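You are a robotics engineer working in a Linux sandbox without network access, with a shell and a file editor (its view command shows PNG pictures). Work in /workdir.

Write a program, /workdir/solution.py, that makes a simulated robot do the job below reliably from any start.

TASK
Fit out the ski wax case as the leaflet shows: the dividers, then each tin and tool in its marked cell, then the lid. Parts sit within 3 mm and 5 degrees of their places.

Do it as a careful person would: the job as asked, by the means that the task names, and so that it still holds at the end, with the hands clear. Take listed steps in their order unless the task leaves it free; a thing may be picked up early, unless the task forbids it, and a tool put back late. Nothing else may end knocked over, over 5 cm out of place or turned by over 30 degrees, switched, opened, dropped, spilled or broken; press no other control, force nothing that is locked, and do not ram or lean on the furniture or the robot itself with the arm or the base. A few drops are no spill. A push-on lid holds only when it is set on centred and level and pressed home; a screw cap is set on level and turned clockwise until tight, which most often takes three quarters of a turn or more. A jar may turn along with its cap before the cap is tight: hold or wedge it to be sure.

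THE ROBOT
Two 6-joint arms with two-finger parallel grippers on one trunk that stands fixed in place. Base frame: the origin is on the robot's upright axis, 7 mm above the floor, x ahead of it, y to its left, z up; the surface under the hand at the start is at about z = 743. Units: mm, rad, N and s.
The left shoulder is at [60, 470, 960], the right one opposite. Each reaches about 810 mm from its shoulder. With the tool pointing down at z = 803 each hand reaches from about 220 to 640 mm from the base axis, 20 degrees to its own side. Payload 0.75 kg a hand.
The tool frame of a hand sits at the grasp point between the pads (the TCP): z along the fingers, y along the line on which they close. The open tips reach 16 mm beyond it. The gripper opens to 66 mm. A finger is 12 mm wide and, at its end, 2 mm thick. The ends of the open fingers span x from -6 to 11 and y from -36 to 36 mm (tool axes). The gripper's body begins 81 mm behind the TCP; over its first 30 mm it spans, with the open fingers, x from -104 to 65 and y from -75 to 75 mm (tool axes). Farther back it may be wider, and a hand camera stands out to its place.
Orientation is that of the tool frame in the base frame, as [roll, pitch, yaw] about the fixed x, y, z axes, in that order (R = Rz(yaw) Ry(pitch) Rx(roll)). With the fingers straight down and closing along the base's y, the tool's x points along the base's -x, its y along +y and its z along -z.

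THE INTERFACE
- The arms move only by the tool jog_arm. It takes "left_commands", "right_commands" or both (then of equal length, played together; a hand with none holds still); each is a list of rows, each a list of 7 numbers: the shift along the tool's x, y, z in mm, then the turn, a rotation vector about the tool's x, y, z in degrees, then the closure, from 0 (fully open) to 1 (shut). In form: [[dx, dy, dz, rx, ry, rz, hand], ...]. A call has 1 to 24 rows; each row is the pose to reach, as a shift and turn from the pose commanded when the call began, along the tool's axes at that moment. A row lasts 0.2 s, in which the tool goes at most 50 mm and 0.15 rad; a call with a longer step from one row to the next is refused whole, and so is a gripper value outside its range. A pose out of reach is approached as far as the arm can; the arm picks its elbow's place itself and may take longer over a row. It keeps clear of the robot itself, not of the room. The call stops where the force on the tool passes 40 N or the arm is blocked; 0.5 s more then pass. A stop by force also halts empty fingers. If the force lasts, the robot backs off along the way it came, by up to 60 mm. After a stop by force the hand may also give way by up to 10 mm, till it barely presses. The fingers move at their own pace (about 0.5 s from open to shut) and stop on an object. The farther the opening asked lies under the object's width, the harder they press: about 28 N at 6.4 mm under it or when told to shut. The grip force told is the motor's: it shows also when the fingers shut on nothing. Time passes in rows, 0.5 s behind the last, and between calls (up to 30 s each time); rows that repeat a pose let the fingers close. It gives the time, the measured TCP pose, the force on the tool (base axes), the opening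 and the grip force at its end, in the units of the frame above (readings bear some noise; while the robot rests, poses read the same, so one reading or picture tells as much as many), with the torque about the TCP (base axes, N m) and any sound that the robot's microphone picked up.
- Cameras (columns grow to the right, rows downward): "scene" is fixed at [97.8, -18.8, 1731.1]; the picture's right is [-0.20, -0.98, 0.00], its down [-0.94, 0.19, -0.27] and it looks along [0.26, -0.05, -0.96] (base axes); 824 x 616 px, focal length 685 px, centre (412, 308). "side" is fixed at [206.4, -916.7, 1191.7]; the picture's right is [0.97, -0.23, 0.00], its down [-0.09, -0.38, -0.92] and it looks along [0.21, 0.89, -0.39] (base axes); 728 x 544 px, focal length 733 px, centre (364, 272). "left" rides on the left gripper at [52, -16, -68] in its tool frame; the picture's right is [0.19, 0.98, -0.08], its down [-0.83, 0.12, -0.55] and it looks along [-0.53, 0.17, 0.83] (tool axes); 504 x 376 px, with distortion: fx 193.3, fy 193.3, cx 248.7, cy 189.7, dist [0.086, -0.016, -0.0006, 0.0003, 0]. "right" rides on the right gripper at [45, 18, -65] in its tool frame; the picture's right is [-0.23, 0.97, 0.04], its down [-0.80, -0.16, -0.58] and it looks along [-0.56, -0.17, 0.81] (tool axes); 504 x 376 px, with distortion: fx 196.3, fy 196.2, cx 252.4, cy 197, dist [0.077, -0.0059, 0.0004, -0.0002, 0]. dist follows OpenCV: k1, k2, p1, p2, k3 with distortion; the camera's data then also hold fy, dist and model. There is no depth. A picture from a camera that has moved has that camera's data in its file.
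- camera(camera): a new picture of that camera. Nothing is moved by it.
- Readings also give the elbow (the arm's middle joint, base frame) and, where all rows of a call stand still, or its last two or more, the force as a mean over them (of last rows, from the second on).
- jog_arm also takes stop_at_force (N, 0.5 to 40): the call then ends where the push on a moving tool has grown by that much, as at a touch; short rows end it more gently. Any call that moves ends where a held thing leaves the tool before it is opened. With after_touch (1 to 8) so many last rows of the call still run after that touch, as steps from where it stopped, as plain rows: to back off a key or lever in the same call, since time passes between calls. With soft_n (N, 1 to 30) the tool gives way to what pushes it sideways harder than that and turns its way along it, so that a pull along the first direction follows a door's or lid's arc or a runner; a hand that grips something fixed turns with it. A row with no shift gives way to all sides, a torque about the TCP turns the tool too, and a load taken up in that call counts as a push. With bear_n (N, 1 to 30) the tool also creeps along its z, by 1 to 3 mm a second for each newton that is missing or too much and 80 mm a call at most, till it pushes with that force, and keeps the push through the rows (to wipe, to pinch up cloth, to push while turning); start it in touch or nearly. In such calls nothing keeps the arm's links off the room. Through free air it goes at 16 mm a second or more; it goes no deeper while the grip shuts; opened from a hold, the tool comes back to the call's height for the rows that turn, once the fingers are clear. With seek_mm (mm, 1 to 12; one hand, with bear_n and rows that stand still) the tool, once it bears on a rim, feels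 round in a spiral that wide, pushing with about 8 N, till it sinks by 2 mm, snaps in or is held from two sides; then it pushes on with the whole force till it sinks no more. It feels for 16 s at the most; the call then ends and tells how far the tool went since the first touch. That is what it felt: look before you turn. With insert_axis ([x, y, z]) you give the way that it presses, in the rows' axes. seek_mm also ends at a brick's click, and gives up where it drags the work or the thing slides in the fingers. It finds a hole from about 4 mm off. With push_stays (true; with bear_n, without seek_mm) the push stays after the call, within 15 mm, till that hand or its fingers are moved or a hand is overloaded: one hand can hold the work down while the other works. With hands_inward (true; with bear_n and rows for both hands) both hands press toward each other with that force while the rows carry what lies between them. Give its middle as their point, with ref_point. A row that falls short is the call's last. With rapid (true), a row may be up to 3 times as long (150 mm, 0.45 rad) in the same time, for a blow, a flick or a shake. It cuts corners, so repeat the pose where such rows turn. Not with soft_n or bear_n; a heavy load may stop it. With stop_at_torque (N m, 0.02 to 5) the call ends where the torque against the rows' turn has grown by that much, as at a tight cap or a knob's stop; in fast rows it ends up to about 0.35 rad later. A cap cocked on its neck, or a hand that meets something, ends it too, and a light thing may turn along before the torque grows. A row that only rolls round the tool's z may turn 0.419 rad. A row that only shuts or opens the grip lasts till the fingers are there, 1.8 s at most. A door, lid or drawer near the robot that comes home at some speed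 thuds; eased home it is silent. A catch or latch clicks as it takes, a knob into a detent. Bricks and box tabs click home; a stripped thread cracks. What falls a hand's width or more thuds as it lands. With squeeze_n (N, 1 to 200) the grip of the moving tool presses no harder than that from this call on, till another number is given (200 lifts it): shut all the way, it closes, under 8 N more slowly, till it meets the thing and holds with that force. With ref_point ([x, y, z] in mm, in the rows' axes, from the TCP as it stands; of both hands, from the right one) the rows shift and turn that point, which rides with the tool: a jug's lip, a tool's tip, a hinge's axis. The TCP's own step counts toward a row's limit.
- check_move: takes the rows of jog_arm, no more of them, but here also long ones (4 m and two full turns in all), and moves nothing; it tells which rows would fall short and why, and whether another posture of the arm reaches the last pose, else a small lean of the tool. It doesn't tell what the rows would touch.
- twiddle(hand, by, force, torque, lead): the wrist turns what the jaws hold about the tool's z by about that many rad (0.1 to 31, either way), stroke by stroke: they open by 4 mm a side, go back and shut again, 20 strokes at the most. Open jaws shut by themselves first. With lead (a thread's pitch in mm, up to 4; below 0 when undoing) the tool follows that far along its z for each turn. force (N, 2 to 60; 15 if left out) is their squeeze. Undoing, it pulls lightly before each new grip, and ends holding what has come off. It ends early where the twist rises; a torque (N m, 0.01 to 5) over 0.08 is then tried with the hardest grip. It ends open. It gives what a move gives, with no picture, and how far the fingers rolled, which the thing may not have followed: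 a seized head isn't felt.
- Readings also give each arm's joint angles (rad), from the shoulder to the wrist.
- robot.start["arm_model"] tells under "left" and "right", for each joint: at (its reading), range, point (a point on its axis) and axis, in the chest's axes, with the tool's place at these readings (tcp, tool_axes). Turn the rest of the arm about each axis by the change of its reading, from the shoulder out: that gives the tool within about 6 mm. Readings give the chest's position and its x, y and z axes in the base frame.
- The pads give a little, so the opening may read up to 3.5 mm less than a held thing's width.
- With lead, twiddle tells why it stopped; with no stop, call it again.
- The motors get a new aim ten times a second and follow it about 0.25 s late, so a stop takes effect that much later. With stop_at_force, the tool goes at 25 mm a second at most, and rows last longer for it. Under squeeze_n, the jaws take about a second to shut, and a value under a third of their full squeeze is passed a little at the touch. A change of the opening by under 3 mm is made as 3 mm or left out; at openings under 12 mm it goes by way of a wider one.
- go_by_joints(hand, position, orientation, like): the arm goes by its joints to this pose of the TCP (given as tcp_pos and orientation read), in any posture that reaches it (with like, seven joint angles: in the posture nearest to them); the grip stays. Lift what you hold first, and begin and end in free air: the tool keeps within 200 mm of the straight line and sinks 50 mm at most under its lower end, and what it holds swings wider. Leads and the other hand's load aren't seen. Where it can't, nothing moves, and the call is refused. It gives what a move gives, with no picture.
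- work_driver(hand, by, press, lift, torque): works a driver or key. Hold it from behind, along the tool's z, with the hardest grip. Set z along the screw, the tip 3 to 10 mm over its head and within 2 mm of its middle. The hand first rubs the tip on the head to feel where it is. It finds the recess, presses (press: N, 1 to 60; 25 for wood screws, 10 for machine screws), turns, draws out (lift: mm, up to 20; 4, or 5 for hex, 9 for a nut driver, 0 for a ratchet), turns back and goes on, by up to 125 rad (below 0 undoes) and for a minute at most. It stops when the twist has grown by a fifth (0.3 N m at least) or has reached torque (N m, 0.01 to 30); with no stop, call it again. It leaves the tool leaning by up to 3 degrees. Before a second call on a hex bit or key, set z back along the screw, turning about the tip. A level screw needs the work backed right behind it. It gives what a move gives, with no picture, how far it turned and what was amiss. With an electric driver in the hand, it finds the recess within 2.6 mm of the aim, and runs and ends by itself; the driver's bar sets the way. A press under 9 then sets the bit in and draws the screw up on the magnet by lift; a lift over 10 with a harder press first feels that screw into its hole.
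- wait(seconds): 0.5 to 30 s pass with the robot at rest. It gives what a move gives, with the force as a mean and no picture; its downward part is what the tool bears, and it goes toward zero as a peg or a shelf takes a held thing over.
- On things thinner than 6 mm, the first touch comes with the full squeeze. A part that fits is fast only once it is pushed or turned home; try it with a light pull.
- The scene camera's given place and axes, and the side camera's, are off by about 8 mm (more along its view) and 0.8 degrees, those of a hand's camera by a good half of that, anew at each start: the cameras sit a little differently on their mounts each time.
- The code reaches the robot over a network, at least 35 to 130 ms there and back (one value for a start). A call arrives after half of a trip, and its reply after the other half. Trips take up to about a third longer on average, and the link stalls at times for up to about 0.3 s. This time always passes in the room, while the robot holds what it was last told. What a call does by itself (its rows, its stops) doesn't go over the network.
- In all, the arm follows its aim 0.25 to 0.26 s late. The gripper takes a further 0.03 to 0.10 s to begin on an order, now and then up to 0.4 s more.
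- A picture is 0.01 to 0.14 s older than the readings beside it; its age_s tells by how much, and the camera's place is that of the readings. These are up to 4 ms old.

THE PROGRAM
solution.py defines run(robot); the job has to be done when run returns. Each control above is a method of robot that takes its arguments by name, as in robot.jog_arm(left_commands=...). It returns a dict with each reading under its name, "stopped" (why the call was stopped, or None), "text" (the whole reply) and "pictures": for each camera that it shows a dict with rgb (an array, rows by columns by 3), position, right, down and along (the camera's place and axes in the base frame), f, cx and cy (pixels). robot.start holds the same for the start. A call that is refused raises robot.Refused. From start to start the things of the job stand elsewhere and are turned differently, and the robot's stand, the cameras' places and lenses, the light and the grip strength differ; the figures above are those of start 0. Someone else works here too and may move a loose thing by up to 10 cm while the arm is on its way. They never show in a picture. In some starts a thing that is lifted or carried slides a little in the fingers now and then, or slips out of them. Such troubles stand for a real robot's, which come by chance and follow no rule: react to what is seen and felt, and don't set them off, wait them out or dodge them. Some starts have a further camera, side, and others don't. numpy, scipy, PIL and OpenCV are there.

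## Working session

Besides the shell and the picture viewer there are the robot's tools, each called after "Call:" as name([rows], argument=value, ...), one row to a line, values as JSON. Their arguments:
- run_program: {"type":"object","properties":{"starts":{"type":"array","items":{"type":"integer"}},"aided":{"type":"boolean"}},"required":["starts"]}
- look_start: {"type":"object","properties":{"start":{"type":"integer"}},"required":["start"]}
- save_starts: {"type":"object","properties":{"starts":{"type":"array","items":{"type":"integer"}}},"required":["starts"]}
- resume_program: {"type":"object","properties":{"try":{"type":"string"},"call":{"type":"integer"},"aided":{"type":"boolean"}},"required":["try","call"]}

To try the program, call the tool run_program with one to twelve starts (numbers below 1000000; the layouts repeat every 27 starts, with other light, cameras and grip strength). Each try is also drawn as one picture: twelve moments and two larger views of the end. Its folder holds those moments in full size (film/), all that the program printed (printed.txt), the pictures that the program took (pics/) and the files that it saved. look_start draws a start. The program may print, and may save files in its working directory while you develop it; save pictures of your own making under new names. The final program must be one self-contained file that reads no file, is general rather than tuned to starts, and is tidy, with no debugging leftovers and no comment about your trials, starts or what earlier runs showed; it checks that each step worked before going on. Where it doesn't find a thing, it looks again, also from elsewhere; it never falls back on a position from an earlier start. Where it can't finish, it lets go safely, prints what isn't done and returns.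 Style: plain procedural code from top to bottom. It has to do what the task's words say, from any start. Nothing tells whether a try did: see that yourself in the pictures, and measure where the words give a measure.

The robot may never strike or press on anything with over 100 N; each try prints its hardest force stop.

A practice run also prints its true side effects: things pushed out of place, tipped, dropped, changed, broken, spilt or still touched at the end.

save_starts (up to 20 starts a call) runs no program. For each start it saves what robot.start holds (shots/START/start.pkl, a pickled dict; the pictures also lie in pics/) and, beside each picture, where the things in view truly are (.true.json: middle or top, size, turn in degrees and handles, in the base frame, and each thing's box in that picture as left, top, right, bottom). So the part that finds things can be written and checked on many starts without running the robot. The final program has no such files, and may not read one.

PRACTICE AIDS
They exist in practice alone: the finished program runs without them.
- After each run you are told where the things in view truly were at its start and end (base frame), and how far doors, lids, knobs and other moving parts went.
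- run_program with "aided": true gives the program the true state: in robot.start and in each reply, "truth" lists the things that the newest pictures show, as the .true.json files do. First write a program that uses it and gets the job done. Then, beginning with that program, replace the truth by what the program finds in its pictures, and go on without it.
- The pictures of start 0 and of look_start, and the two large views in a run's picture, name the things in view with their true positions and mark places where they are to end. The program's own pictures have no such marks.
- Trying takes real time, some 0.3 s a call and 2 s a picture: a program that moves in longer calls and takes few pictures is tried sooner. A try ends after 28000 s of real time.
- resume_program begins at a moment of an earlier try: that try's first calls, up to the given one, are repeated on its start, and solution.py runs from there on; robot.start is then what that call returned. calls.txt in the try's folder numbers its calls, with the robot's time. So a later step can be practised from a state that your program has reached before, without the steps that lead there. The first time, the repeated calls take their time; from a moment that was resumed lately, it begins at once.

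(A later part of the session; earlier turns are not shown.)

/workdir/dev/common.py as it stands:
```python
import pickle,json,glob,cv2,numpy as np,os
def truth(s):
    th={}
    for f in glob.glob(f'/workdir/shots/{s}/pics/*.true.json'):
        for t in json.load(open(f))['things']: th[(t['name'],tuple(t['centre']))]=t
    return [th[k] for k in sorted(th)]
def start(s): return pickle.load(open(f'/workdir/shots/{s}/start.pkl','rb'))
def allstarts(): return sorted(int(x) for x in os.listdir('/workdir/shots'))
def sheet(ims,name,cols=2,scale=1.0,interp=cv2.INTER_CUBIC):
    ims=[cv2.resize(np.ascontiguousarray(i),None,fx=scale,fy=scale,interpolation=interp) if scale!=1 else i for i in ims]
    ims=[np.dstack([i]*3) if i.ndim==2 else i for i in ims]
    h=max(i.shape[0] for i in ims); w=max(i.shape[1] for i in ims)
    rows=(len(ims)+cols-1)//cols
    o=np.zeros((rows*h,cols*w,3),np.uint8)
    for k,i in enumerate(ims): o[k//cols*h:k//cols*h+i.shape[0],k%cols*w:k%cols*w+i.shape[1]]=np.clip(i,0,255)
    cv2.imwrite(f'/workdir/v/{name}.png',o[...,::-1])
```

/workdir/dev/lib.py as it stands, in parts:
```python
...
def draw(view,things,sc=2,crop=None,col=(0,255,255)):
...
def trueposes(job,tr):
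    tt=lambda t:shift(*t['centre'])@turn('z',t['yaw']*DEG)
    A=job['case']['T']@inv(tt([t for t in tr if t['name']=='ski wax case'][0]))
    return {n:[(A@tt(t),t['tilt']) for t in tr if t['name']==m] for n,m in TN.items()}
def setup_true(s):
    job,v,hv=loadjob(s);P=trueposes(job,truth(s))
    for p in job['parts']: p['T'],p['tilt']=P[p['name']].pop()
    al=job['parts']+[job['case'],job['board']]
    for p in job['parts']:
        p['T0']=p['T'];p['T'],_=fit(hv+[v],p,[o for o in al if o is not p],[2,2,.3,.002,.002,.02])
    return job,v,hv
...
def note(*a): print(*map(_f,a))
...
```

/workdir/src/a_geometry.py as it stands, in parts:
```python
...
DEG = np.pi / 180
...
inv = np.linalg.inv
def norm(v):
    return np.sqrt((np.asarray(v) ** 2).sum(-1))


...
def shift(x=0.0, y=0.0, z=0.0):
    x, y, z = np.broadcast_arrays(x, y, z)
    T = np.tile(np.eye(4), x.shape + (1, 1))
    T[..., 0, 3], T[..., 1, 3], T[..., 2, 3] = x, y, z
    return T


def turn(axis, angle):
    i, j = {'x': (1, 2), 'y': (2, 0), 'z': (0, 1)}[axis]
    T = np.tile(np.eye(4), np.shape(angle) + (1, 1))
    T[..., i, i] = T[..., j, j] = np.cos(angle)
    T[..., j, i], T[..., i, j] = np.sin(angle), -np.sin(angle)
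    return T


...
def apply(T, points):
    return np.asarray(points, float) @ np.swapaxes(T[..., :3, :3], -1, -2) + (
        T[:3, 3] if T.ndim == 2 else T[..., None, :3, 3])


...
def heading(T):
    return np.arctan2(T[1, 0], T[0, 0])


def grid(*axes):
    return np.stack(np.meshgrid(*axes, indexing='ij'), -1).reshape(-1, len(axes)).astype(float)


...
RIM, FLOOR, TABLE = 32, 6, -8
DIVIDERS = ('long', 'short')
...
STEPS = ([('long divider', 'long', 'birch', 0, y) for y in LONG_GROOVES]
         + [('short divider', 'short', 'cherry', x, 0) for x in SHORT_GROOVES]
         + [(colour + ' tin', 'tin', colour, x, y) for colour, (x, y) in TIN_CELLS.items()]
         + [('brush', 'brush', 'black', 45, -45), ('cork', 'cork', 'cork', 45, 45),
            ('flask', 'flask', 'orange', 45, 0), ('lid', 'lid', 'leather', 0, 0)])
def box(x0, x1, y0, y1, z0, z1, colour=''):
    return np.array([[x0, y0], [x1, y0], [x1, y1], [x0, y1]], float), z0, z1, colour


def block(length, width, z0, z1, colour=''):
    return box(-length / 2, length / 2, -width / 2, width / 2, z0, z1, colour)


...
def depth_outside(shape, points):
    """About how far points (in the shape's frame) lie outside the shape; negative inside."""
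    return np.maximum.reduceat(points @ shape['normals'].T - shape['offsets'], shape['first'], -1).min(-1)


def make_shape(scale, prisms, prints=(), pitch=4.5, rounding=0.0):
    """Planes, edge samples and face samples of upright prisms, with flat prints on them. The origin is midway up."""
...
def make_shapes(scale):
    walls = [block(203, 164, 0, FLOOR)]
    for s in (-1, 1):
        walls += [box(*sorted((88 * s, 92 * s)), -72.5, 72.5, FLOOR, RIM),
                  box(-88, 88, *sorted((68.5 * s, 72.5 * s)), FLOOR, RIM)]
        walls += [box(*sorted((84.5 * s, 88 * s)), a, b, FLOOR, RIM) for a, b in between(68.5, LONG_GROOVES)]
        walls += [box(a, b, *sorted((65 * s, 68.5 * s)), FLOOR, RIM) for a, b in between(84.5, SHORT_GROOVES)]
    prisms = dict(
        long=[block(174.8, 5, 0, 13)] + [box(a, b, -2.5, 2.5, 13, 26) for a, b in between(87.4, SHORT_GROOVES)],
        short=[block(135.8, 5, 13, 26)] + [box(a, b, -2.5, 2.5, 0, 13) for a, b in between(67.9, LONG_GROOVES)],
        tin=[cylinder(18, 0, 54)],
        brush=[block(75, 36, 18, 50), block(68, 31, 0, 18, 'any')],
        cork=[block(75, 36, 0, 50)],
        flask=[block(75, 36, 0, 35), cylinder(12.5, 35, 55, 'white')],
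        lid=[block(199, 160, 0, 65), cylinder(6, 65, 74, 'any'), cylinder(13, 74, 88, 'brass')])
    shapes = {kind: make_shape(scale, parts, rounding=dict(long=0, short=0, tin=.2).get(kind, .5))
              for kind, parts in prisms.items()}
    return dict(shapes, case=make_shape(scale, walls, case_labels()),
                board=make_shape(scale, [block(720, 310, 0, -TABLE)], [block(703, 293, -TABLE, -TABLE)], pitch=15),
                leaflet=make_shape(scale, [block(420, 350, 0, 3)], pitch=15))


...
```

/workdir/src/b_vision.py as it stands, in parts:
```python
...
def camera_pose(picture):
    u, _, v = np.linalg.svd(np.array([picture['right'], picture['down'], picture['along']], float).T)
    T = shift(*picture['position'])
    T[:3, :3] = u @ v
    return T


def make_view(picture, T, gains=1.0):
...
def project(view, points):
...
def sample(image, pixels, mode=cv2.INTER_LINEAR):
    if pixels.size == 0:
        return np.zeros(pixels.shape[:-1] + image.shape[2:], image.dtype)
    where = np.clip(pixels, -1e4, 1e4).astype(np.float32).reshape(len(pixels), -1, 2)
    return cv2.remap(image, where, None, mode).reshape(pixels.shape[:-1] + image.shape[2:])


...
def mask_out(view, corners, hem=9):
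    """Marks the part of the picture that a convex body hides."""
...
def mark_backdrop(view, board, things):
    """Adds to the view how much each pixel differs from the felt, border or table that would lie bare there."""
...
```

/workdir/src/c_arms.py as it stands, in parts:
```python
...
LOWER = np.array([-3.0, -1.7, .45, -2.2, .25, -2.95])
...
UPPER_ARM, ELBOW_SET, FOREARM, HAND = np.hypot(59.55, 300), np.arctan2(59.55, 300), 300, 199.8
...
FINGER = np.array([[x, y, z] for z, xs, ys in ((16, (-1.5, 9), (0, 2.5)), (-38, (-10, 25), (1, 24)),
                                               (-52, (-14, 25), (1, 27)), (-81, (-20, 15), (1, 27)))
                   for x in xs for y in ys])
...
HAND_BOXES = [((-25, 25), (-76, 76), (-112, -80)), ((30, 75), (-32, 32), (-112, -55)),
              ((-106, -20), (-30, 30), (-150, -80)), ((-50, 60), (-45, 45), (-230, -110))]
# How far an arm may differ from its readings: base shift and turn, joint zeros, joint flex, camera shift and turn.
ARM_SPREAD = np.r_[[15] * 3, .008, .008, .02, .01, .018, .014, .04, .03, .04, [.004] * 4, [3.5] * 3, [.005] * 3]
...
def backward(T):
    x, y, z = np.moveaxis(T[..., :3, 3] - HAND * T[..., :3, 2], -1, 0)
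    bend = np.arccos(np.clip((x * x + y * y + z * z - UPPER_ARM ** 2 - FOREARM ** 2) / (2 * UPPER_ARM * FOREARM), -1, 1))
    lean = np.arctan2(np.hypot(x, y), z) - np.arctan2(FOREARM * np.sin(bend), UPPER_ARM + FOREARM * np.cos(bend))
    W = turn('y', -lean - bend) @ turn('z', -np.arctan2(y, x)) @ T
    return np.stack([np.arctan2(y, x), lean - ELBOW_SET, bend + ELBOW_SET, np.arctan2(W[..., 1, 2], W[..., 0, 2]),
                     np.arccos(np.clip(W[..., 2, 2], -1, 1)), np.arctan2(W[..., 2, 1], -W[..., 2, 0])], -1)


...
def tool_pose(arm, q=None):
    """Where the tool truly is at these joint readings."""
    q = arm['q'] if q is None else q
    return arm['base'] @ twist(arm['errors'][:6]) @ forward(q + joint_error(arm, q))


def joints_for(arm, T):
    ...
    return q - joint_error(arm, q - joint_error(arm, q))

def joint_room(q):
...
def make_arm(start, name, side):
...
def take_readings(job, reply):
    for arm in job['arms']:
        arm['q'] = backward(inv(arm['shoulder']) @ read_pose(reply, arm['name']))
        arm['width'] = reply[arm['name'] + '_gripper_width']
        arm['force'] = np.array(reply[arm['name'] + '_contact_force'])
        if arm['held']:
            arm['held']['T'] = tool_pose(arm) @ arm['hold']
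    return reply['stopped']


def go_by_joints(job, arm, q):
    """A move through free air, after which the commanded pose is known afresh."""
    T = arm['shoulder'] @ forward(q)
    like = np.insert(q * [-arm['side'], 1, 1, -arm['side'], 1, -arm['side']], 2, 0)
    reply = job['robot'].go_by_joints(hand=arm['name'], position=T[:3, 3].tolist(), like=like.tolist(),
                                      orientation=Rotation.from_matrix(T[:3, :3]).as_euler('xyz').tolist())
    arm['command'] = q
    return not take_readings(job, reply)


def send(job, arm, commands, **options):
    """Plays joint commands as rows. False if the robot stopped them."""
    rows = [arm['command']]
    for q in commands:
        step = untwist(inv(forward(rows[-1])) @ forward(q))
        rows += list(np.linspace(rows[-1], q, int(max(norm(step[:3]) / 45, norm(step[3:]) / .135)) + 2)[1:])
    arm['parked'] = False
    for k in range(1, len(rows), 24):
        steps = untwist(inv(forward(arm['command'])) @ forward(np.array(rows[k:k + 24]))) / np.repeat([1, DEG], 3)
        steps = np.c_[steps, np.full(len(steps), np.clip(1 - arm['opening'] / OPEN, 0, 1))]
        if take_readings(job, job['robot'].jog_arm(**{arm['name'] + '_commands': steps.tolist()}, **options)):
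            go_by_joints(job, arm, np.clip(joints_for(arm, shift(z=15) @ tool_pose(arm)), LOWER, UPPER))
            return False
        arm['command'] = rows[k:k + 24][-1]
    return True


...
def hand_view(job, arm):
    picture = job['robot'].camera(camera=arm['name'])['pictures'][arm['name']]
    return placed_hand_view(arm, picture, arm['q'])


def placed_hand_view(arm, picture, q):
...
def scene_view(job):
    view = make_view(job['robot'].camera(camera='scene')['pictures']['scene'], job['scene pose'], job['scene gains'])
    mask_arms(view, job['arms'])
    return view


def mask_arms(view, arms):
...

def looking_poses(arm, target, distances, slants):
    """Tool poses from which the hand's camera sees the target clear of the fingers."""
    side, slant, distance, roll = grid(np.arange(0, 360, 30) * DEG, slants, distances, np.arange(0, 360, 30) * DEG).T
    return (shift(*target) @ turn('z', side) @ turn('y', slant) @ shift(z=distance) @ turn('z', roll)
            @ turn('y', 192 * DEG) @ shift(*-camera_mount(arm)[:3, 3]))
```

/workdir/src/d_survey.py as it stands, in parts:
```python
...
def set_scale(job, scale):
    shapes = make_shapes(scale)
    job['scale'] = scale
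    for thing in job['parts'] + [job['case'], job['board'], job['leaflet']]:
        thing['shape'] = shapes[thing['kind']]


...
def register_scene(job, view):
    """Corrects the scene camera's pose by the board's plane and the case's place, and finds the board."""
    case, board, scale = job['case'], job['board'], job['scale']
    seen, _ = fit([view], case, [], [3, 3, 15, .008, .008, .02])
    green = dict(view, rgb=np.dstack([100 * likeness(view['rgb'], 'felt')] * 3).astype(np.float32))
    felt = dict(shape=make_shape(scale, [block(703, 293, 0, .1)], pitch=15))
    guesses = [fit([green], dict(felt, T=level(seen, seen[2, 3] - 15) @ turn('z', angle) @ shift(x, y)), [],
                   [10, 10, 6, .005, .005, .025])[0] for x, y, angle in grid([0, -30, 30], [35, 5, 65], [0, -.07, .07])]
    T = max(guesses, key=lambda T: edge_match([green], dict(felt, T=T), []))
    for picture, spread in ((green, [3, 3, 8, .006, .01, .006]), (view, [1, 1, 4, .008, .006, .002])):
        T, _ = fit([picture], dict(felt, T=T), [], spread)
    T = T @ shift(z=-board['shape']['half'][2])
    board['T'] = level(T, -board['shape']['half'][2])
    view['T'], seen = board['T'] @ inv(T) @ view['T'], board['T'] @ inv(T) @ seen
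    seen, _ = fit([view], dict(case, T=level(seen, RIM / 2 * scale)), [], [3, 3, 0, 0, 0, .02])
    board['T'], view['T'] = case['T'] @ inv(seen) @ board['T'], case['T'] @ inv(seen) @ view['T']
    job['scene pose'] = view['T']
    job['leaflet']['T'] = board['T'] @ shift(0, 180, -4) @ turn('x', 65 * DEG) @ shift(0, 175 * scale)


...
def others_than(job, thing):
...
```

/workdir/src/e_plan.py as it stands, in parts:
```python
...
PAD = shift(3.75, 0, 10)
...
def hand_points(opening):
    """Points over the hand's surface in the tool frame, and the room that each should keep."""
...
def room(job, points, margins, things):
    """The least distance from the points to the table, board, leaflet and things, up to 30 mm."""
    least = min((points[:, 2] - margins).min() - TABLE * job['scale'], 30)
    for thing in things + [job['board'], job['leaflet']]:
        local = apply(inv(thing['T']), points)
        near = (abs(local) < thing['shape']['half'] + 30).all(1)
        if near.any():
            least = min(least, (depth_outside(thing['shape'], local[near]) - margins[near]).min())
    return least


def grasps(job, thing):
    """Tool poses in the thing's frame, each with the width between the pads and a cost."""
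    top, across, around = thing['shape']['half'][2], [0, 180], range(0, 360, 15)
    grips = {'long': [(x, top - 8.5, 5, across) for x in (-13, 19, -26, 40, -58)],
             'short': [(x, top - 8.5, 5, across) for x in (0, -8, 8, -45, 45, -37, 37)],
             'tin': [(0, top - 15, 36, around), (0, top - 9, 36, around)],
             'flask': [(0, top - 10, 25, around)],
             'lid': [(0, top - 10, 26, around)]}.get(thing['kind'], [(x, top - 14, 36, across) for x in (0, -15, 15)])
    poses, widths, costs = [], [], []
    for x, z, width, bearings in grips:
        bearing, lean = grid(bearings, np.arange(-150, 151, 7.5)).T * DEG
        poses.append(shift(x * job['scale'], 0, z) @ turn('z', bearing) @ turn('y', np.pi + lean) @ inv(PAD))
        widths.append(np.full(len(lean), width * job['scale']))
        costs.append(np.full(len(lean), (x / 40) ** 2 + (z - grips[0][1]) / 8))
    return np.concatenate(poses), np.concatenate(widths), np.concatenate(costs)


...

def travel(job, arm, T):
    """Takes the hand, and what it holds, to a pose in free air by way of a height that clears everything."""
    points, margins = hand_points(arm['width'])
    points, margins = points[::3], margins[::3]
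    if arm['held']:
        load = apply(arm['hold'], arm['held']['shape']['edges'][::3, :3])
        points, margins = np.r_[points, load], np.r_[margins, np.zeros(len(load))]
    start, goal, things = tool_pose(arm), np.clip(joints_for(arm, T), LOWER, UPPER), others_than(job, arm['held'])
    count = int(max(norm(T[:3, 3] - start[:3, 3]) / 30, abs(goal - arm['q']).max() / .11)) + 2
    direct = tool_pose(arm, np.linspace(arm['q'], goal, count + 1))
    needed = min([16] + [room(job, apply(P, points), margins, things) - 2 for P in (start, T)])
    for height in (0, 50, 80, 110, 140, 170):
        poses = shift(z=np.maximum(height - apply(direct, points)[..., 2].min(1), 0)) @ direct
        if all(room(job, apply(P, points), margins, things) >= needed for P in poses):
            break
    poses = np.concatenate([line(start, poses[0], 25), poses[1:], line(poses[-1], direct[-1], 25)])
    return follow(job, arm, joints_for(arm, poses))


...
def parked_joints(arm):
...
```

View /workdir/v/a.png

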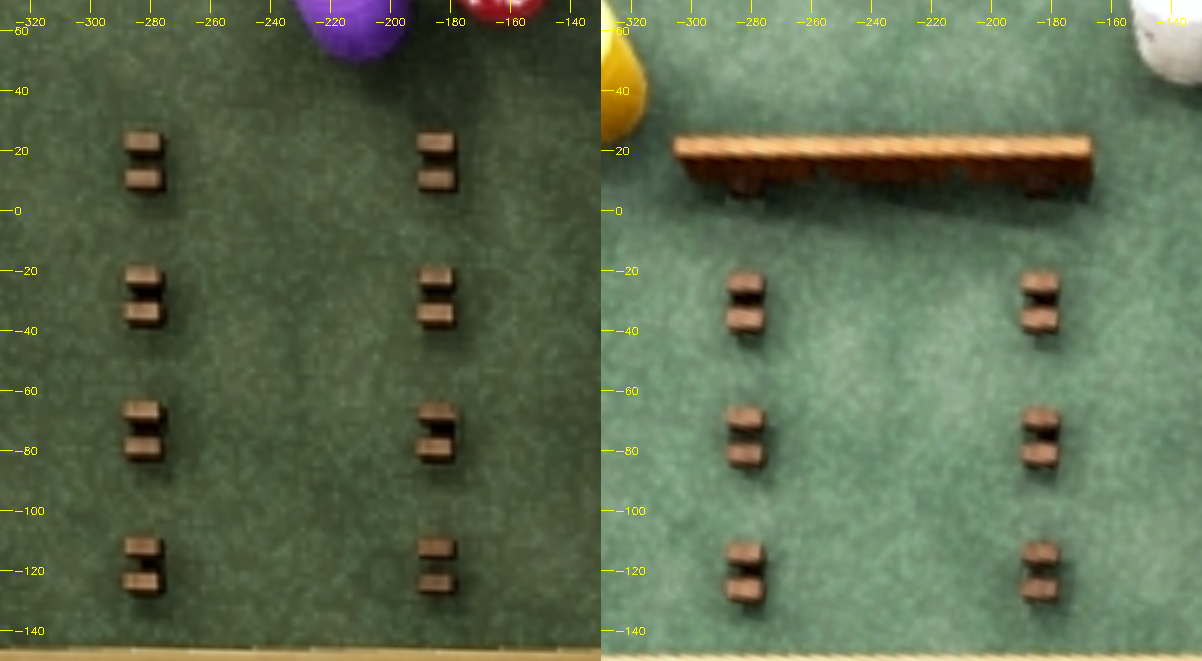

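```bash
cd /workdir && cp -r src src_v1 && python - <<'E'
import re
def sub(f,a,b,n=1):
    s=open(f).read();assert s.count(a)>=1,(f,a);open(f,'w').write(s.replace(a,b) if n==0 else s.replace(a,b,n))
f='src/a_geometry.py'
sub(f,"""                leaflet=make_shape(scale, [block(420, 350, 0, 3)], pitch=15))""",
"""                stands=make_shape(scale, [box(x - 7, x + 7, y - 10, y + 10, 0, 9)
                                          for x, y in grid([-49, 49], [-67.5, -22.5, 22.5, 67.5])], pitch=15),
                leaflet=make_shape(scale, [block(420, 350, 0, 30)], pitch=15))""")
f='src/d_survey.py'
sub(f,"[job['case'], job['board'], job['leaflet']]","[job['case'], job['board'], job['stands'], job['leaflet']]")
sub(f,"""turn('x', 65 * DEG) @ shift(0, 175 * scale)
""","""turn('x', 65 * DEG) @ shift(0, 175 * scale, -13)
    job['stands']['T'] = board['T'] @ shift(*np.multiply([-235, -52.5, 8.5], scale))
""")
f='src/c_arms.py'
sub(f,"""    lean = np.arctan2(np.hypot(x, y), z) - np.arctan2(FOREARM * np.sin(bend), UPPER_ARM + FOREARM * np.cos(bend))
    W = turn('y', -lean - bend) @ turn('z', -np.arctan2(y, x)) @ T
""","""    able = np.maximum(bend, LOWER[2] - ELBOW_SET - .03)
    lean = np.arctan2(np.hypot(x, y), z) - np.arctan2(FOREARM * np.sin(able), UPPER_ARM + FOREARM * np.cos(able))
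    W = turn('y', -lean - able) @ turn('z', -np.arctan2(y, x)) @ T
""")
sub(f,"""    return placed_hand_view(arm, picture, arm['q'])
""","""    view = placed_hand_view(arm, picture, arm['q'])
    if not other_arm(job, arm)['parked']:
        mask_arm(view, other_arm(job, arm))
    return view
""")
s=open(f).read()
a=s.index("    mask_arms(view, job['arms'])");b=s.index("def looking_poses")
s=s[:a]+'''    for arm in job['arms']:
        mask_arm(view, arm)
    return view


def other_arm(job, arm):
    return job['arms'][arm is job['arms'][0]]


def joint_places(arm, q):
    """Where the shoulder, elbow and wrist are."""
    elbow = arm['base'] @ turn('z', q[0]) @ turn('y', q[1] + ELBOW_SET) @ shift(z=UPPER_ARM)
    return [T[:3, 3] for T in (arm['base'], elbow, tool_pose(arm, q) @ shift(z=-HAND))]


def mask_arm(view, arm):
    T = tool_pose(arm)
    joints = [grid(*[(-45, 45)] * 3) + place for place in joint_places(arm, arm['q'])]
    for corners in ([apply(T, grid(*span)) for span in HAND_BOXES] + [np.vstack(joints[:2]), np.vstack(joints[1:])]
                    + [apply(T, (FINGER + Y * arm['width'] / 2) * [1, side, 1]) for side in (-1, 1)]):
        if apply(inv(view['T']), corners)[:, 2].min() > 10:
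            mask_out(view, corners)


def arms_apart(arm, q, other, other_q):
    """About how far apart the two arms are in these postures."""
    def spheres(arm, q):
        shoulder, elbow, wrist = joint_places(arm, q)
        return np.r_[np.linspace(shoulder, elbow, 5), np.linspace(elbow, wrist, 7), apply(tool_pose(arm, q), HAND_BALLS[:, :3])]
    radii = np.r_[[52] * 12, HAND_BALLS[:, 3]]
    return (norm(spheres(arm, q)[:, None] - spheres(other, other_q)) - radii - radii[:, None]).min()


'''+s[b:]
s=s.replace("""# How far an arm may""","""HAND_BALLS = np.array([[0, 0, -150, 58], [0, 0, -100, 55], [0, 0, -50, 55], [0, 0, -8, 42], [0, 50, -96, 38],
                       [0, -50, -96, 38], [-68, 0, -115, 56], [52, 0, -85, 45]])
# How far an arm may""")
s=s.replace("""    reply = job['robot'].go_by_joints(hand=arm['name'], position=T[:3, 3].tolist(), like=like.tolist(),
                                      orientation=Rotation.from_matrix(T[:3, :3]).as_euler('xyz').tolist())
""","""    try:
        reply = job['robot'].go_by_joints(hand=arm['name'], position=T[:3, 3].tolist(), like=like.tolist(),
                                          orientation=Rotation.from_matrix(T[:3, :3]).as_euler('xyz').tolist())
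    except job['robot'].Refused:
        note('REFUSED go_by_joints')  #DBG
        return False
""")
s=s.replace("""            go_by_joints(job, arm, np.clip(""","""            arm['command'] = arm['q']
            go_by_joints(job, arm, np.clip(""")
open(f,'w').write(s)

f='src/e_plan.py'
s=open(f).read()
s=s.replace("things + [job['board'], job['leaflet']]","things + [job['board'], job['stands'], job['leaflet']]")
a=s.index("def grasps(");b=s.index("def travel(")
s=s[:a]+'''def symmetries(thing):
    return turn('z', np.arange(0, 360, dict(tin=15, long=360).get(thing['kind'], 180)) * DEG)


def seat(job, thing):
    height = thing['shape']['half'][2] + (FLOOR - RIM / 2) * job['scale']
    return (job['case']['T'] @ shift(*np.multiply(thing['cell'], job['scale']), height)
            @ turn('z', (thing['kind'] == 'short') * np.pi / 2))


def grasps(job, thing):
    """Tool poses in the thing's frame, each with the width between the pads and a cost."""
    top, around = thing['shape']['half'][2], range(0, 180, 15)
    grips = {'long': [(x, 8.5, 5, [0, 180]) for x in (-13, 19, -26, 32, -58, 58)],
             'short': [(x, 8.5, 5, [0]) for x in (0, -8, 8, -36, 36, -50, 50)],
             'tin': [(0, depth, 36, [0]) for depth in (15, 9, 38)],
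             'flask': [(0, 10, 25, around)],
             'lid': [(0, 10, 26, around)]}.get(thing['kind'], [(x, depth, 36, [0]) for depth, x in grid([14, 8], [0, -18, 18])])
    poses, widths, costs = [], [], []
    for x, depth, width, bearings in grips:
        bearing, lean = grid(bearings, np.arange(-150, 151, 7.5)).T * DEG
        poses.append(shift(x * job['scale'], 0, top - depth) @ turn('z', bearing) @ turn('y', np.pi + lean) @ inv(PAD))
        widths.append(np.full(len(lean), width * job['scale']))
        costs.append(np.full(len(lean), (x / 40) ** 2 + min(abs(depth - grips[0][1]) / 8, 1)))
    return np.concatenate(poses), np.concatenate(widths), np.concatenate(costs)


def posture_cost(arm, poses):
    """How awkward it is to work at these tool poses and above them; infinite where the arm can't."""
    cost, slant = np.full(poses.shape[:-2], np.inf), np.arccos(np.clip(-poses[..., 2, 2], -1, 1))
    able = (slant < 70 * DEG) & (abs(poses[..., 2, 1]) < .45)
    able[able] = apply(poses[able], np.concatenate([grid(*span) for span in HAND_BOXES]))[..., 2].min(1) > 0
    q, high = joints_for(arm, poses[able]), joints_for(arm, shift(z=45) @ poses[able])
    spare = np.minimum(joint_room(q), joint_room(high))
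    cost[able] = np.where(spare > 0, (slant[able] / .6) ** 2 + (poses[able][:, 2, 1] / .25) ** 2
                          + (np.maximum(.3 - spare, 0) / .25) ** 2 + .03 * q[:, 5] ** 2, np.inf)
    return cost


def finger_room(job, thing, T, width, gaps=(7, 4.5, 3)):
    """The best opening at this tool pose, with the cost of how tight it is there."""
    best = (np.inf, 0)
    for gap in gaps:
        narrow = 5 / gap ** 1.5 - 5 / gaps[0] ** 1.5
        if narrow < best[0]:
            points, margins = hand_points(width + 2 * gap)
            spare = room(job, apply(T, points), margins, others_than(job, thing))
            if spare > .5:
                best = min(best, (narrow + max(5 / spare ** 1.5 - .15, 0), width + 2 * gap))
    return best


def plan_carry(job, thing, goals, stops=()):
    """The first carry on the cheapest way to one of the goals; the thing may be set down at the stops. Or None."""
    G, widths, grasp_costs = grasps(job, thing)
    for k, width in enumerate(widths):
        points, margins = hand_points(width + 4)
        if (depth_outside(thing['shape'], apply(G[k], points[::2])) < margins[::2]).any():
            grasp_costs[k] = np.inf
    places = np.array([thing['T'], *goals, *stops])[:, None] @ symmetries(thing)
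    tools = places[:, :, None] @ G
    costs = np.stack([posture_cost(arm, tools) + grasp_costs / 2 for arm in job['arms']], -1)
    is_goal, openings = np.isin(range(len(places)), range(1, len(goals) + 1)), {}
    while True:
        reach, to_go = costs.min(1), np.where(is_goal, 0, np.inf)
        for _ in range(5 if len(stops) else 1):
            onward = (reach + to_go[:, None, None])[1:]
            total = reach + onward.min(0)
            to_go = np.where(is_goal, 0, total.min((1, 2)) + 3)
        if to_go[0] == np.inf:
            return None
        place, way = 0, []
        while not is_goal[place]:
            k, arm = np.unravel_index(total[place].argmin(), total.shape[1:])
            for place in (place, 1 + onward[:, k, arm].argmin()):
                way.append(((place, costs[place, :, k, arm].argmin(), k), arm))
        untried = {key for key, _ in way if key not in openings}
        for key in untried:
            tightness, openings[key] = finger_room(job, thing, tools[key], widths[key[2]],
                                                   (5, 3, 2) if is_goal[key[0]] else (7, 4.5, 3))
            costs[key] += tightness
        if not untried:
            (start, arm), (end, _) = way[:2]
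            return dict(cost=to_go[0] - 3, arm=job['arms'][arm], grasp=G[start[2]], width=widths[start[2]], carries=len(way) // 2,
                        start=places[start[:2]], goal=places[end[:2]], release=openings[end])


def free_stops(job, view, thing):
    """Poses on bare felt in which the thing would rest, near the middle where both arms reach."""
    half, board, spots, stops = thing['shape']['half'], job['board'], [], []
    mark_backdrop(view, board, others_than(job, None))
    taken = ((view['novel'] > .6) | (view['free'] == 0)).astype(np.float32)
    taken = cv2.morphologyEx(taken, cv2.MORPH_OPEN, np.ones((2, 2)))
    rests = [np.eye(4)] + [turn('y', np.pi / 2)] * (thing['T'][2, 2] < .7 and thing['kind'] not in DIVIDERS + ('lid',))
    places = apply(board['T'], grid(np.arange(-330, 331, 15), np.arange(-135, 136, 10), [0]))
    for x, y, _ in sorted(places, key=lambda p: np.hypot(p[0] - 60, abs(p[1]) + 470)):
        if len(spots) < 16 and all(np.hypot(x - a, y - b) > 20 + 3 * len(spots) for a, b in spots):
            for rest in rests:
                size = abs(rest[:3, :3]) @ half
                turns = np.arange(0, 360 / len(symmetries(thing)) if rest[2, 2] > .9 else 360, 15) * DEG
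                poses = shift(x, y, size[2]) @ turn('z', heading(board['T']) + turns)
                footprint = grid(*[np.linspace(-h - 9, h + 9, int(h / 1.5) + 6) for h in size[:2]], [-size[2]])
                poses = poses[sample(taken, project(view, apply(poses, footprint))).max(1) < .5]
                poses = poses[(abs(apply(inv(board['T']) @ poses, footprint)) < board['shape']['half'])[..., :2].all((1, 2))]
                stops += list(poses @ rest)
                if len(poses) and (x, y) not in spots:
                    spots.append((x, y))
    return stops


'''+s[b:]
open(f,'w').write(s)
E
cd dev && sed -i 's/job,v,hv=pickle.load(open(f.\/workdir\/dev\/job{s}.pkl.,.rb.));set_scale(job,job\[.scale.\])/job,v,hv=pickle.load(open(f"\/workdir\/dev\/job{s}.pkl","rb"));upg(job)/; s/;set_scale(job,job\[.scale.\]);job\[.truth.\]=tr/;upg(job);job["truth"]=tr/' lib.py && cat >> lib.py <<'E'
def upg(job):
    if 'stands' not in job:
        job['stands']=dict(kind='stands',T=job['board']['T']@shift(*np.multiply([-235,-52.5,8.5],job['scale'])))
        job['leaflet']['T']=job['leaflet']['T']@shift(z=-13)
    set_scale(job,job['scale'])
E
cat > t.py <<'E'
from lib import *
for s in map(int,sys.argv[1:]):
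    job,v,hv=setup_true(s);t0=time.time();o=[]
    for th in job['parts']:
        p=plan_carry(job,th,[seat(job,th)]);r=None
        if not p or p['cost']>7: r=plan_carry(job,th,[seat(job,th)],free_stops(job,v,th))
        o.append(th['name'][:3]+':'+'/'.join('%s%.1f@%d%s'%(p['arm']['name'][0],p['cost'],np.arccos(-p['grasp'][2,2])/DEG,'*'*(p['carries']-1)) if p else '-' for p in ((p,r) if r else (p,))))
        th['T']=seat(job,th);th['seated']=True
    print(s,round(time.time()-t0),*o)
E
python t.py 0 21 25 17
```

```text
0 2 lon:r2.8@14 lon:r1.3@14 sho:l3.2@15 sho:r2.4@22 blu:l0.5@7 gre:l2.3@29 whi:r1.5@22 yel:l1.2@15 red:l5.5@22 pur:r3.5@29 bru:r0.7@0 cor:r2.0@14 fla:r0.1@0 lid:r0.0@0
21 5 lon:l1.3@0 lon:l0.9@7 sho:l0.4@0 sho:l0.8@7 blu:l0.3@0 gre:l0.3@0 whi:l0.3@0 yel:l0.3@0 red:l3.9@22 pur:l0.9@0 bru:l3.4@29 cor:l1.6@15 fla:r0.9@15 lid:r1.1@22Traceback (most recent call last):
  File "/workdir/dev/t.py", line 6, in <module>
    if not p or p['cost']>7: r=plan_carry(job,th,[seat(job,th)],free_stops(job,v,th))
                                                                ~~~~~~~~~~^^^^^^^^^^
  File "/workdir/src/e_plan.py", line 120, in free_stops
    rests = [np.eye(4)] + [turn('y', np.pi / 2)] * (thing['T'][2, 2] < .7 and thing['kind'] not in DIVIDERS + ('lid',))
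                          ~~~~~~~~~~~~~~~~~~~~~~~^~~~~~~~~~~~~~~~~~~~~~~~~~~~~~~~~~~~~~~~~~~~~~~~~~~~~~~~~~~~~~~~~~~~~~
TypeError: can't multiply sequence by non-int of type 'numpy.bool'
```

```bash
cd /workdir && python - <<'E'
f='src/e_plan.py';s=open(f).read()
s=s.replace("""[np.eye(4)] + [turn('y', np.pi / 2)] * (thing['T'][2, 2] < .7 and thing['kind'] not in DIVIDERS + ('lid',))""","""turn('y', [0] if thing['T'][2, 2] > .7 or thing['kind'] in DIVIDERS else [0, np.pi / 2])""")
open(f,'w').write(s)
E
cd dev; python t.py 25 17 8 10 4 14; cat > t2.py <<'E'
from lib import *
ims=[]
for s in (25,17):
    job,v,hv=setup_true(s);ims.append(draw(v,[],1,(job['board']['T'][:3,3],640,420)))
    print(job['case']['T'][:3,3],[(t['name'],t['T'][:2,3].round()) for t in job['parts'][-4:]])
sheet(ims,'a',2)
E
python t2.py
```

```text
25 8 lon:-/r8.9@29* lon:-/r6.4@22* sho:- sho:- blu:l1.2@15 gre:l3.6@29 whi:l3.9@29 yel:l2.8@29 red:- pur:- bru:- cor:- fla:r0.0@0 lid:r0.0@0
17 3 lon:l0.7@7 lon:l1.1@14 sho:l2.0@7 sho:l2.1@14 blu:l0.3@0 gre:l0.9@7 whi:l1.0@15 yel:l0.4@7 red:l2.3@7 pur:l3.4@14 bru:- cor:l3.9@29 fla:r1.1@14 lid:r1.7@29
8 3 lon:r0.9@0 lon:r0.3@0 sho:r4.7@29 sho:r0.9@14 blu:r0.6@7 gre:l6.8@44 whi:r1.5@22 yel:r3.7@37 red:r1.0@15 pur:-/l9.6@52* bru:r0.8@0 cor:r0.9@0 fla:r0.8@7 lid:r0.0@0
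10 4 lon:r0.8@7 lon:r0.5@7 sho:r2.3@22 sho:r1.4@14 blu:l2.3@29 gre:r2.6@29 whi:r5.8@44 yel:r1.2@15 red:-/l8.1@45* pur:r8.2@45/l4.9@22* bru:r0.8@0 cor:r1.2@7 fla:r0.1@0 lid:r0.0@0
4 2 lon:r1.0@7 lon:r0.5@7 sho:r1.5@14 sho:r0.9@14 blu:l2.7@29 gre:l1.0@15 whi:l2.1@22 yel:l1.3@15 red:r1.3@15 pur:r0.5@7 bru:r0.6@0 cor:r0.6@0 fla:r0.8@14 lid:r0.0@0
14 2 lon:l1.1@14 lon:r1.2@14 sho:l1.9@14 sho:r4.0@22 blu:l0.3@7 gre:l0.5@7 whi:l0.9@14 yel:l0.8@15 red:l2.6@14 pur:l5.0@22 bru:r1.5@7 cor:r4.6@37 fla:r0.0@0 lid:r0.0@0
[477.32 -93.74  14.81] [('brush', array([ 620., -132.])), ('cork', array([611., -31.])), ('flask', array([ 362., -302.])), ('lid', array([ 545., -316.]))]
[479.22  38.18  15.16] [('brush', array([630.,  25.])), ('cork', array([603., 125.])), ('flask', array([ 453., -214.])), ('lid', array([ 617., -205.]))]
```

View /workdir/v/a.png

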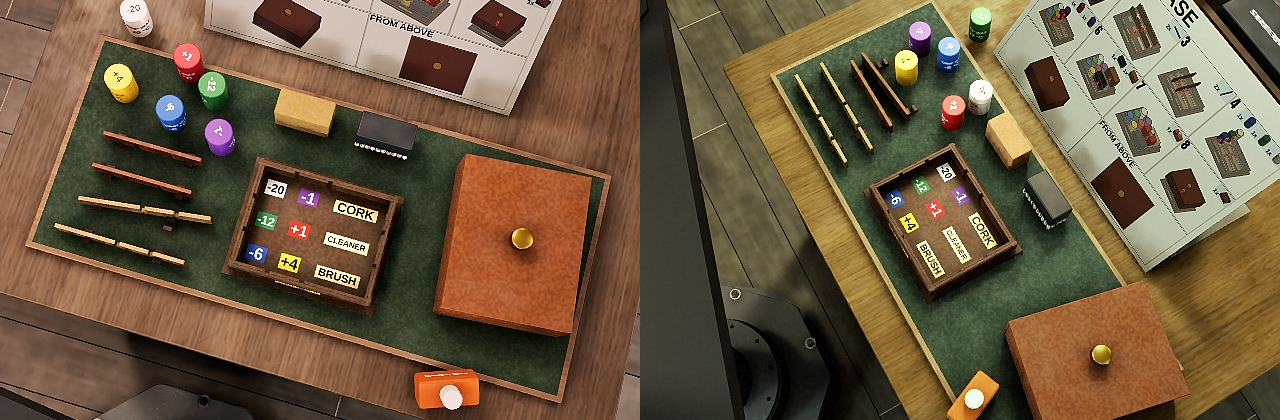

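```bash
cd /workdir/dev; cat >> lib.py <<'E'
def why(job,th):
    G,w,gc=grasps(job,th)
    for nm,T in (('start',th['T']),('seat',seat(job,th))):
        tools=(T@symmetries(th))[:,None]@G
        for arm in job['arms']:
            c=posture_cost(arm,tools);idx=np.argwhere(c<np.inf);best=None
            for s,k in idx:
                pts,m=hand_points(w[k]+6);P=apply(tools[s,k],pts)
                r={o.get('name',o['kind']):(depth_outside(o['shape'],apply(inv(o['T']),P))-m).min() for o in others_than(job,th)+[job['board'],job['stands'],job['leaflet'],dict(th,T=T,name='self')]}
                n=min(r,key=r.get)
                if not best or r[n]>best[0]: best=(r[n],n,np.arccos(-G[k][2,2])/DEG,(G[k]@PAD)[:3,3],c[s,k])
            note('   ',th['name'],nm,arm['name'],len(idx),best)
E
sed -i 's/^        o.append(/        if not (p or r): why(job,th)\n        o.append(/' t.py; python t.py 25 17
```

```text
    short divider start left 115 (3.00 self 22.50 [33.3 0.0 3.5] 0.54)
    short divider start right 0 None
    short divider seat left 0 None
    short divider seat right 102 (3.00 self 30.00 [7.4 0.0 3.5] 0.80)
    short divider start left 136 (3.00 self 15.00 [0.0 0.0 3.5] 0.61)
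    short divider start right 2 (-1.63 case 45.00 [-46.3 0.0 3.5] 3.07)
    short divider seat left 0 None
    short divider seat right 118 (3.00 self 30.00 [-33.3 0.0 3.5] 0.82)
    red tin start left 177 (3.09 self 30.00 [0.0 0.0 16.0] 1.45)
    red tin start right 0 None
    red tin seat left 117 (-0.47 green tin 30.00 [0.0 0.0 16.0] 1.48)
    red tin seat right 592 (3.12 self 0.00 [0.0 0.0 10.0] 0.24)
    purple tin start left 229 (3.09 self 30.00 [0.0 0.0 -13.0] 1.51)
    purple tin start right 51 (2.97 self 52.50 [0.0 0.0 10.0] 3.70)
    purple tin seat left 65 (-1.81 red tin 52.50 [0.0 0.0 16.0] 3.50)
    purple tin seat right 370 (2.20 white tin 22.50 [0.0 0.0 16.0] 0.43)
    brush start left 0 None
    brush start right 0 None
    brush seat left 26 (3.00 self 37.50 [16.7 0.0 15.1] 2.48)
    brush seat right 163 (3.00 self 30.00 [0.0 0.0 15.1] 1.11)
    cork start left 0 None
    cork start right 0 None
    cork seat left 0 None
    cork seat right 111 (3.00 self 7.50 [-16.7 0.0 15.1] 0.51)
25 13 lon:-/r8.9@29* lon:-/r6.4@22* sho:- sho:- blu:l1.2@15 gre:l3.6@29 whi:l3.9@29 yel:l2.8@29 red:- pur:- bru:- cor:- fla:r0.0@0 lid:r0.0@0
    brush start left 0 None
    brush start right 0 None
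    brush seat left 77 (3.00 self 30.00 [0.0 0.0 15.7] 0.79)
    brush seat right 94 (3.00 self 7.50 [0.0 0.0 15.7] 0.59)
17 4 lon:l0.7@7 lon:l1.1@14 sho:l2.0@7 sho:l2.1@14 blu:l0.3@0 gre:l0.9@7 whi:l1.0@15 yel:l0.4@7 red:l2.3@7 pur:l3.4@14 bru:- cor:l3.9@29 fla:r1.1@14 lid:r1.7@29
```

```bash
cd /workdir/dev; cat > t2.py <<'E'
from lib import *
ims=[]
for s in (25,17,4,10):
    job,v,hv=setup_true(s);th=job['parts'][8]
    st=free_stops(job,v,th);w=dict(v,rgb=v['rgb']*.6+100*(v['novel']>.6)[...,None]*[1,0,1]+80*(v['free']==0)[...,None]*[0,0,1])
    w['rgb']=np.clip(w['rgb'],0,255)
    ims.append(draw(w,[dict(th,T=T) for T in st]+[job['board']],1,(job['board']['T'][:3,3],640,420)))
sheet(ims,'a',2)
E
python t2.py; cat ev1.py; sed -n 1,30p common.py
```

```text
import os;os.environ['OMP_NUM_THREADS']=os.environ['OPENBLAS_NUM_THREADS']='1'
from lib import *
from prep import newjob
cv2.setNumThreads(1)
def check(job,tr,v):
    P=trueposes(job,tr);bad=[]
    for n in P:
      for T,_ in P[n]:
        L=[p for p in job['parts'] if p['name']==n]
        if not L: continue
        e=min(999 if p['T'] is None else norm(T[:2,3]-p['T'][:2,3]) for p in L);t=dict(L[0],T=T);c,sh=colour_match([v],t,[])
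        if e>8 and sh>.9: t['T'],_=fit([v],t,[],[3,3,0,0,0,.01]);bad.append('%s e%d m%d true e%d c%d o%d'%(n,e,100*L[0]['match'],100*edge_match([v],t,[]),100*colour_match([v],t,[])[0],100*overflow(v,t,[])))
    return bad
def one(s):
    if s<0: job,v,hv=loadjob(~s);s=~s
    else:
        d=start(s);tr={t['name']:t for t in truth(s)};k=tr['green project board']['size'][0]/720;c=tr['ski wax case'];z0=c['foot_top_z'][0]
        job=newjob();set_scale(job,k);job['arms']=[make_arm(d,'left',1),make_arm(d,'right',-1)];take_readings(job,d)
        for a in job['arms']: a['base']=shift(z=-z0)@a['shoulder']
        v=make_view(d['pictures']['scene'],shift(z=-z0)@pickle.load(open('cams.pkl','rb'))[s]);mask_arms(v,job['arms'])
        job['case']['T']=shift(*c['centre'][:2],16*k)@turn('z',c['yaw']*DEG);register_scene(job,v)
        if colour_match([v],job['case'],[])[1]<.3: return
    v['rgb']=np.minimum(v['rgb']*white_balance(job,[v]),255).astype('f');survey(job,[v]);b=check(job,truth(s),v)
    if b: print(s,'%.2f'%edge_match([v],job['board'],[]),b,flush=True)
    if b:
        w=dict(v,rgb=draw(v,others_than(job,None),2,None,(255,0,255)).astype('f'),focal=v['focal']*2,centre=v['centre']*2+.5)
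        return cv2.putText(rectify(w,job['board']['T']@shift(0,20)@turn('z',-np.pi/2),(220,420),1.1)[0].astype('u1'),str(s),(5,20),0,.7,(0,255,255),2)
if __name__=='__main__':
    from multiprocessing import Pool
    ims=[i for i in Pool(2).map(one,[int(a) for a in sys.argv[1:]] or [~s for s in (0,8,21,25,10,14,17,4)]+allstarts(),1) if i is not None];print(len(ims));sheet(ims[:6],'a',2)
import pickle,json,glob,cv2,numpy as np,os
def truth(s):
    th={}
    for f in glob.glob(f'/workdir/shots/{s}/pics/*.true.json'):
        for t in json.load(open(f))['things']: th[(t['name'],tuple(t['centre']))]=t
    return [th[k] for k in sorted(th)]
def start(s): return pickle.load(open(f'/workdir/shots/{s}/start.pkl','rb'))
def allstarts(): return sorted(int(x) for x in os.listdir('/workdir/shots'))
def sheet(ims,name,cols=2,scale=1.0,interp=cv2.INTER_CUBIC):
    ims=[cv2.resize(np.ascontiguousarray(i),None,fx=scale,fy=scale,interpolation=interp) if scale!=1 else i for i in ims]
    ims=[np.dstack([i]*3) if i.ndim==2 else i for i in ims]
    h=max(i.shape[0] for i in ims); w=max(i.shape[1] for i in ims)
    rows=(len(ims)+cols-1)//cols
    o=np.zeros((rows*h,cols*w,3),np.uint8)
    for k,i in enumerate(ims): o[k//cols*h:k//cols*h+i.shape[0],k%cols*w:k%cols*w+i.shape[1]]=np.clip(i,0,255)
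    cv2.imwrite(f'/workdir/v/{name}.png',o[...,::-1])
```

View /workdir/v/a.png

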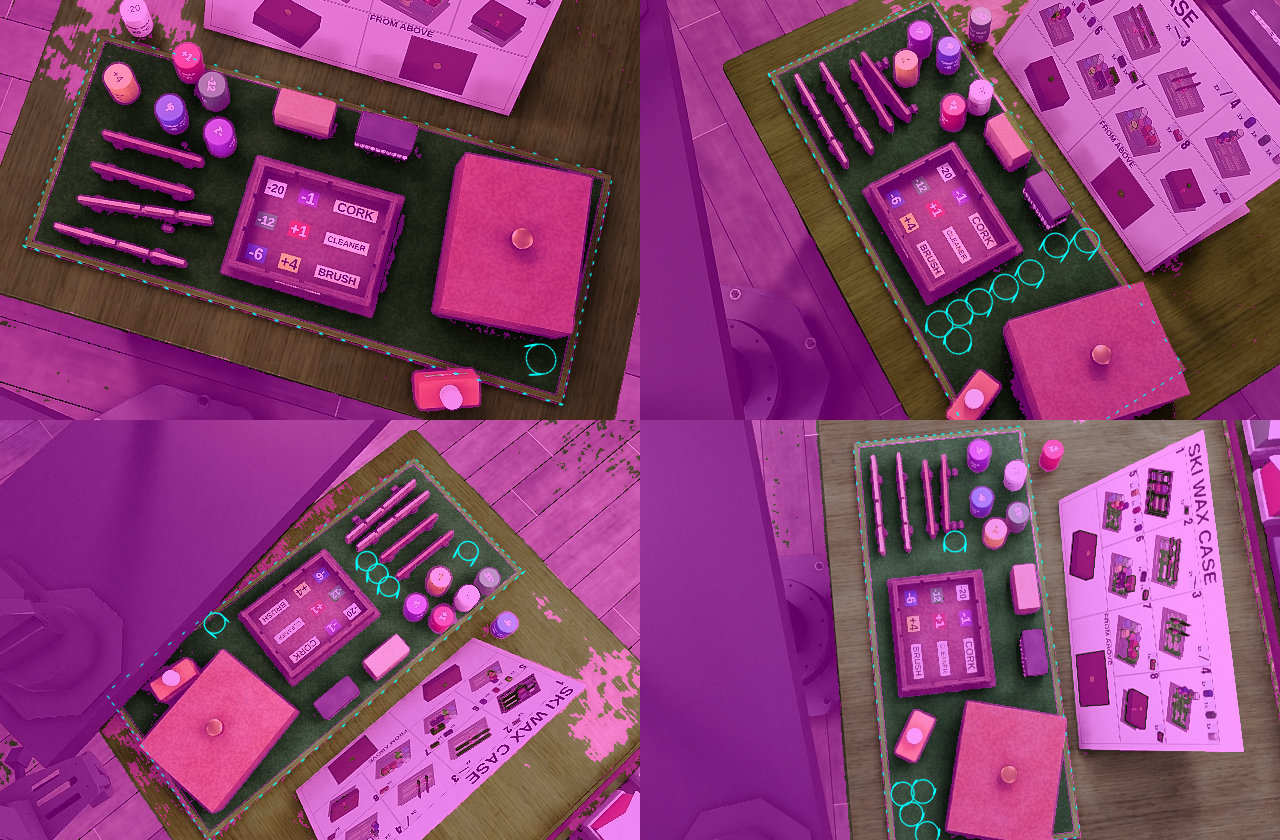

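```bash
cd /workdir && cat > dev/ed.py <<'E'
import glob
def F(k): return glob.glob(f'/workdir/src/{k}_*.py')[0]
def sub(k,a,b):
    s=open(F(k)).read();assert s.count(a)==1,(k,s.count(a),a);open(F(k),'w').write(s.replace(a,b))
def put(code,after=None):
    """replace (or insert after function `after`) top-level functions"""
    import re
    for fn in re.split(r'\n\n\n(?=def )',code.strip('\n')):
        name=fn[4:fn.index('(')]
        for key,ins in ((name,0),(after,1)):
            hit=[f for f in glob.glob('/workdir/src/*.py') if f'\ndef {key}(' in open(f).read()]
            if hit: break
        s=open(hit[0]).read();a=s.index(f'\ndef {key}(')+1;m=re.search(r'\n\n\n(?=\S)|\n*\Z',s[a:]);b=a+m.start()
        open(hit[0],'w').write(s[:b]+'\n\n\n'+fn+s[b:] if ins else s[:a]+fn+s[b:]);after=name
def drop(*names):
    import re
    for key in names:
        f=[f for f in glob.glob('/workdir/src/*.py') if f'\ndef {key}(' in open(f).read()][0]
        s=open(f).read();a=s.index(f'\ndef {key}(')+1;m=re.search(r'\n\n\n(?=\S)|\n*\Z',s[a:]);open(f,'w').write(s[:a]+s[a+m.end():])
E
cd dev && python - <<'E'
from ed import *
put('''
def grasps(job, thing):
    """Tool poses in the thing's frame, each with the width between the pads and a cost."""
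    top, around = thing['shape']['half'][2], range(0, 180, 15)
    width, *choices = {'long': (5, [-13, 19, -26, 32, -58, 58], [8.5], [0, 180], [0]),
                       'short': (5, [0, -8, 8, -36, 36, -50, 50], [8.5], [0], [0]),
                       'tin': (36, [0], [15, 9, 38], [0], [0]),
                       'flask': (25, [0], [10], around, [0]),
                       'lid': (26, [0], [10], around, [0])}.get(thing['kind'], (36, [0, -18, 18], [14, 8], [0], [0, -12, 12, -24, 24]))
    x, depth, bearing, roll, lean = grid(*choices, np.arange(-150, 151, 7.5)).T
    poses = (shift(x * job['scale'], 0, top - depth) @ turn('z', bearing * DEG) @ turn('x', roll * DEG)
             @ turn('y', np.pi + lean * DEG) @ inv(PAD))
    return (poses, width * job['scale'] + abs(roll) * (.13 + depth / 60),
            (x / 40) ** 2 + np.minimum(abs(depth - depth[0]) / 8, 1) + abs(roll) / 3)
''')
sub('e',"""                footprint = grid(*[np.linspace(-h - 9, h + 9, int(h / 1.5) + 6) for h in size[:2]], [-size[2]])""",
"""                footprint = grid(*[np.linspace(-h - 6, h + 6, int(h / 1.5) + 6) for h in size[:2]], [-size[2]])""")
sub('e',"""            costs[key] += tightness""","""            costs[key] += tightness + (9 if is_goal[key[0]] and abs(G[key[2], 2, 1]) > .1 else 0)""")
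E
cat > scan.py <<'E'
import os;os.environ['OMP_NUM_THREADS']=os.environ['OPENBLAS_NUM_THREADS']='1'
from lib import *
def truejob(s):
    d=start(s);tr={t['name']:t for t in truth(s)};b=tr['green project board'];k=b['size'][0]/720;c=tr['ski wax case'];z0=c['foot_top_z'][0]
    job=dict(case=dict(name='case',kind='case',colour='walnut',seated=False),board=dict(kind='board'),leaflet=dict(kind='leaflet'),parts=[dict(name=n,kind=kd,colour=co,cell=(x,y),T=None,match=0,seated=False,lifted=False) for n,kd,co,x,y in STEPS],scale=k)
    job['arms']=[make_arm(d,'left',1),make_arm(d,'right',-1)];take_readings(job,d)
    for a in job['arms']: a['base']=shift(z=-z0)@a['shoulder'];a['parked']=True;a['q']=parked_joints(a)
    job['case']['T']=shift(*c['centre'][:2],16*k)@turn('z',c['yaw']*DEG);job['board']['T']=shift(*b['centre'][:2],-4*k)@turn('z',b['yaw']*DEG)
    job['leaflet']['T']=job['board']['T']@shift(0,180,-4)@turn('x',65*DEG)@shift(0,175*k);upg(job)
    P=trueposes(job,truth(s))
    for p in job['parts']: p['T']=P[p['name']].pop(0)[0] if P[p['name']] else None
    return job,d,z0
def fake(job,d,z0):
    v=make_view(dict(d['pictures']['scene'],rgb=np.full_like(d['pictures']['scene']['rgb'],90)),shift(z=-z0)@camera_pose(d['pictures']['scene']))
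    for t in others_than(job,None): mask_out(v,apply(t['T'],t['shape']['corners']),1)
    for x,y in grid([-49,49],[-67.5,-22.5,22.5,67.5])*job['scale']: mask_out(v,apply(job['stands']['T'],grid([x-6,x+6],[y-9,y+9],[-4,4])),1)
    return v
def one(s):
    job,d,z0=truejob(s);o=[]
    for th in job['parts']:
        if th['T'] is not None:
            p=plan_carry(job,th,[seat(job,th)])
            if not p or p['cost']>7: p=plan_carry(job,th,[seat(job,th)],free_stops(job,fake(job,d,z0),th))
            if not p or p['cost']>7 or p['carries']>1: o.append(th['name'][:3]+':'+('%s%.0f@%d%s%s'%(p['arm']['name'][0],p['cost'],np.arccos(-p['grasp'][2,2])/DEG,'R'*round(abs(p['grasp'][2,1])/.2),'*'*(p['carries']-1)) if p else '-----'))
        th['T']=seat(job,th);th['seated']=True
    return '%d %s'%(s,' '.join(o))
if __name__=='__main__':
    from multiprocessing import Pool
    print('\n'.join(Pool(2).map(one,[int(a) for a in sys.argv[1:]] or range(27),1)))
E
time python scan.py
```

```text
0 
1 
2 
3 
4 
5 pur:l10@52*
6 
7 
8 gre:l4@22* pur:l13@59*
9 
10 red:l8@45* pur:l4@15*
11 
12 
13 bru:r20@32RR*
14 sho:l4@0*
15 
16 
17 bru:-----
18 
19 
20 pur:l6@29*
21 
22 
23 
24 
25 lon:l5@7* sho:l4@7* sho:l5@15* red:l5@22* pur:l7@15* bru:r13@25R* cor:r22@32RR*
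26 sho:l3@0* red:l4@15*
real	0m54.426s
user	1m40.008s
sys	0m0.721s
```

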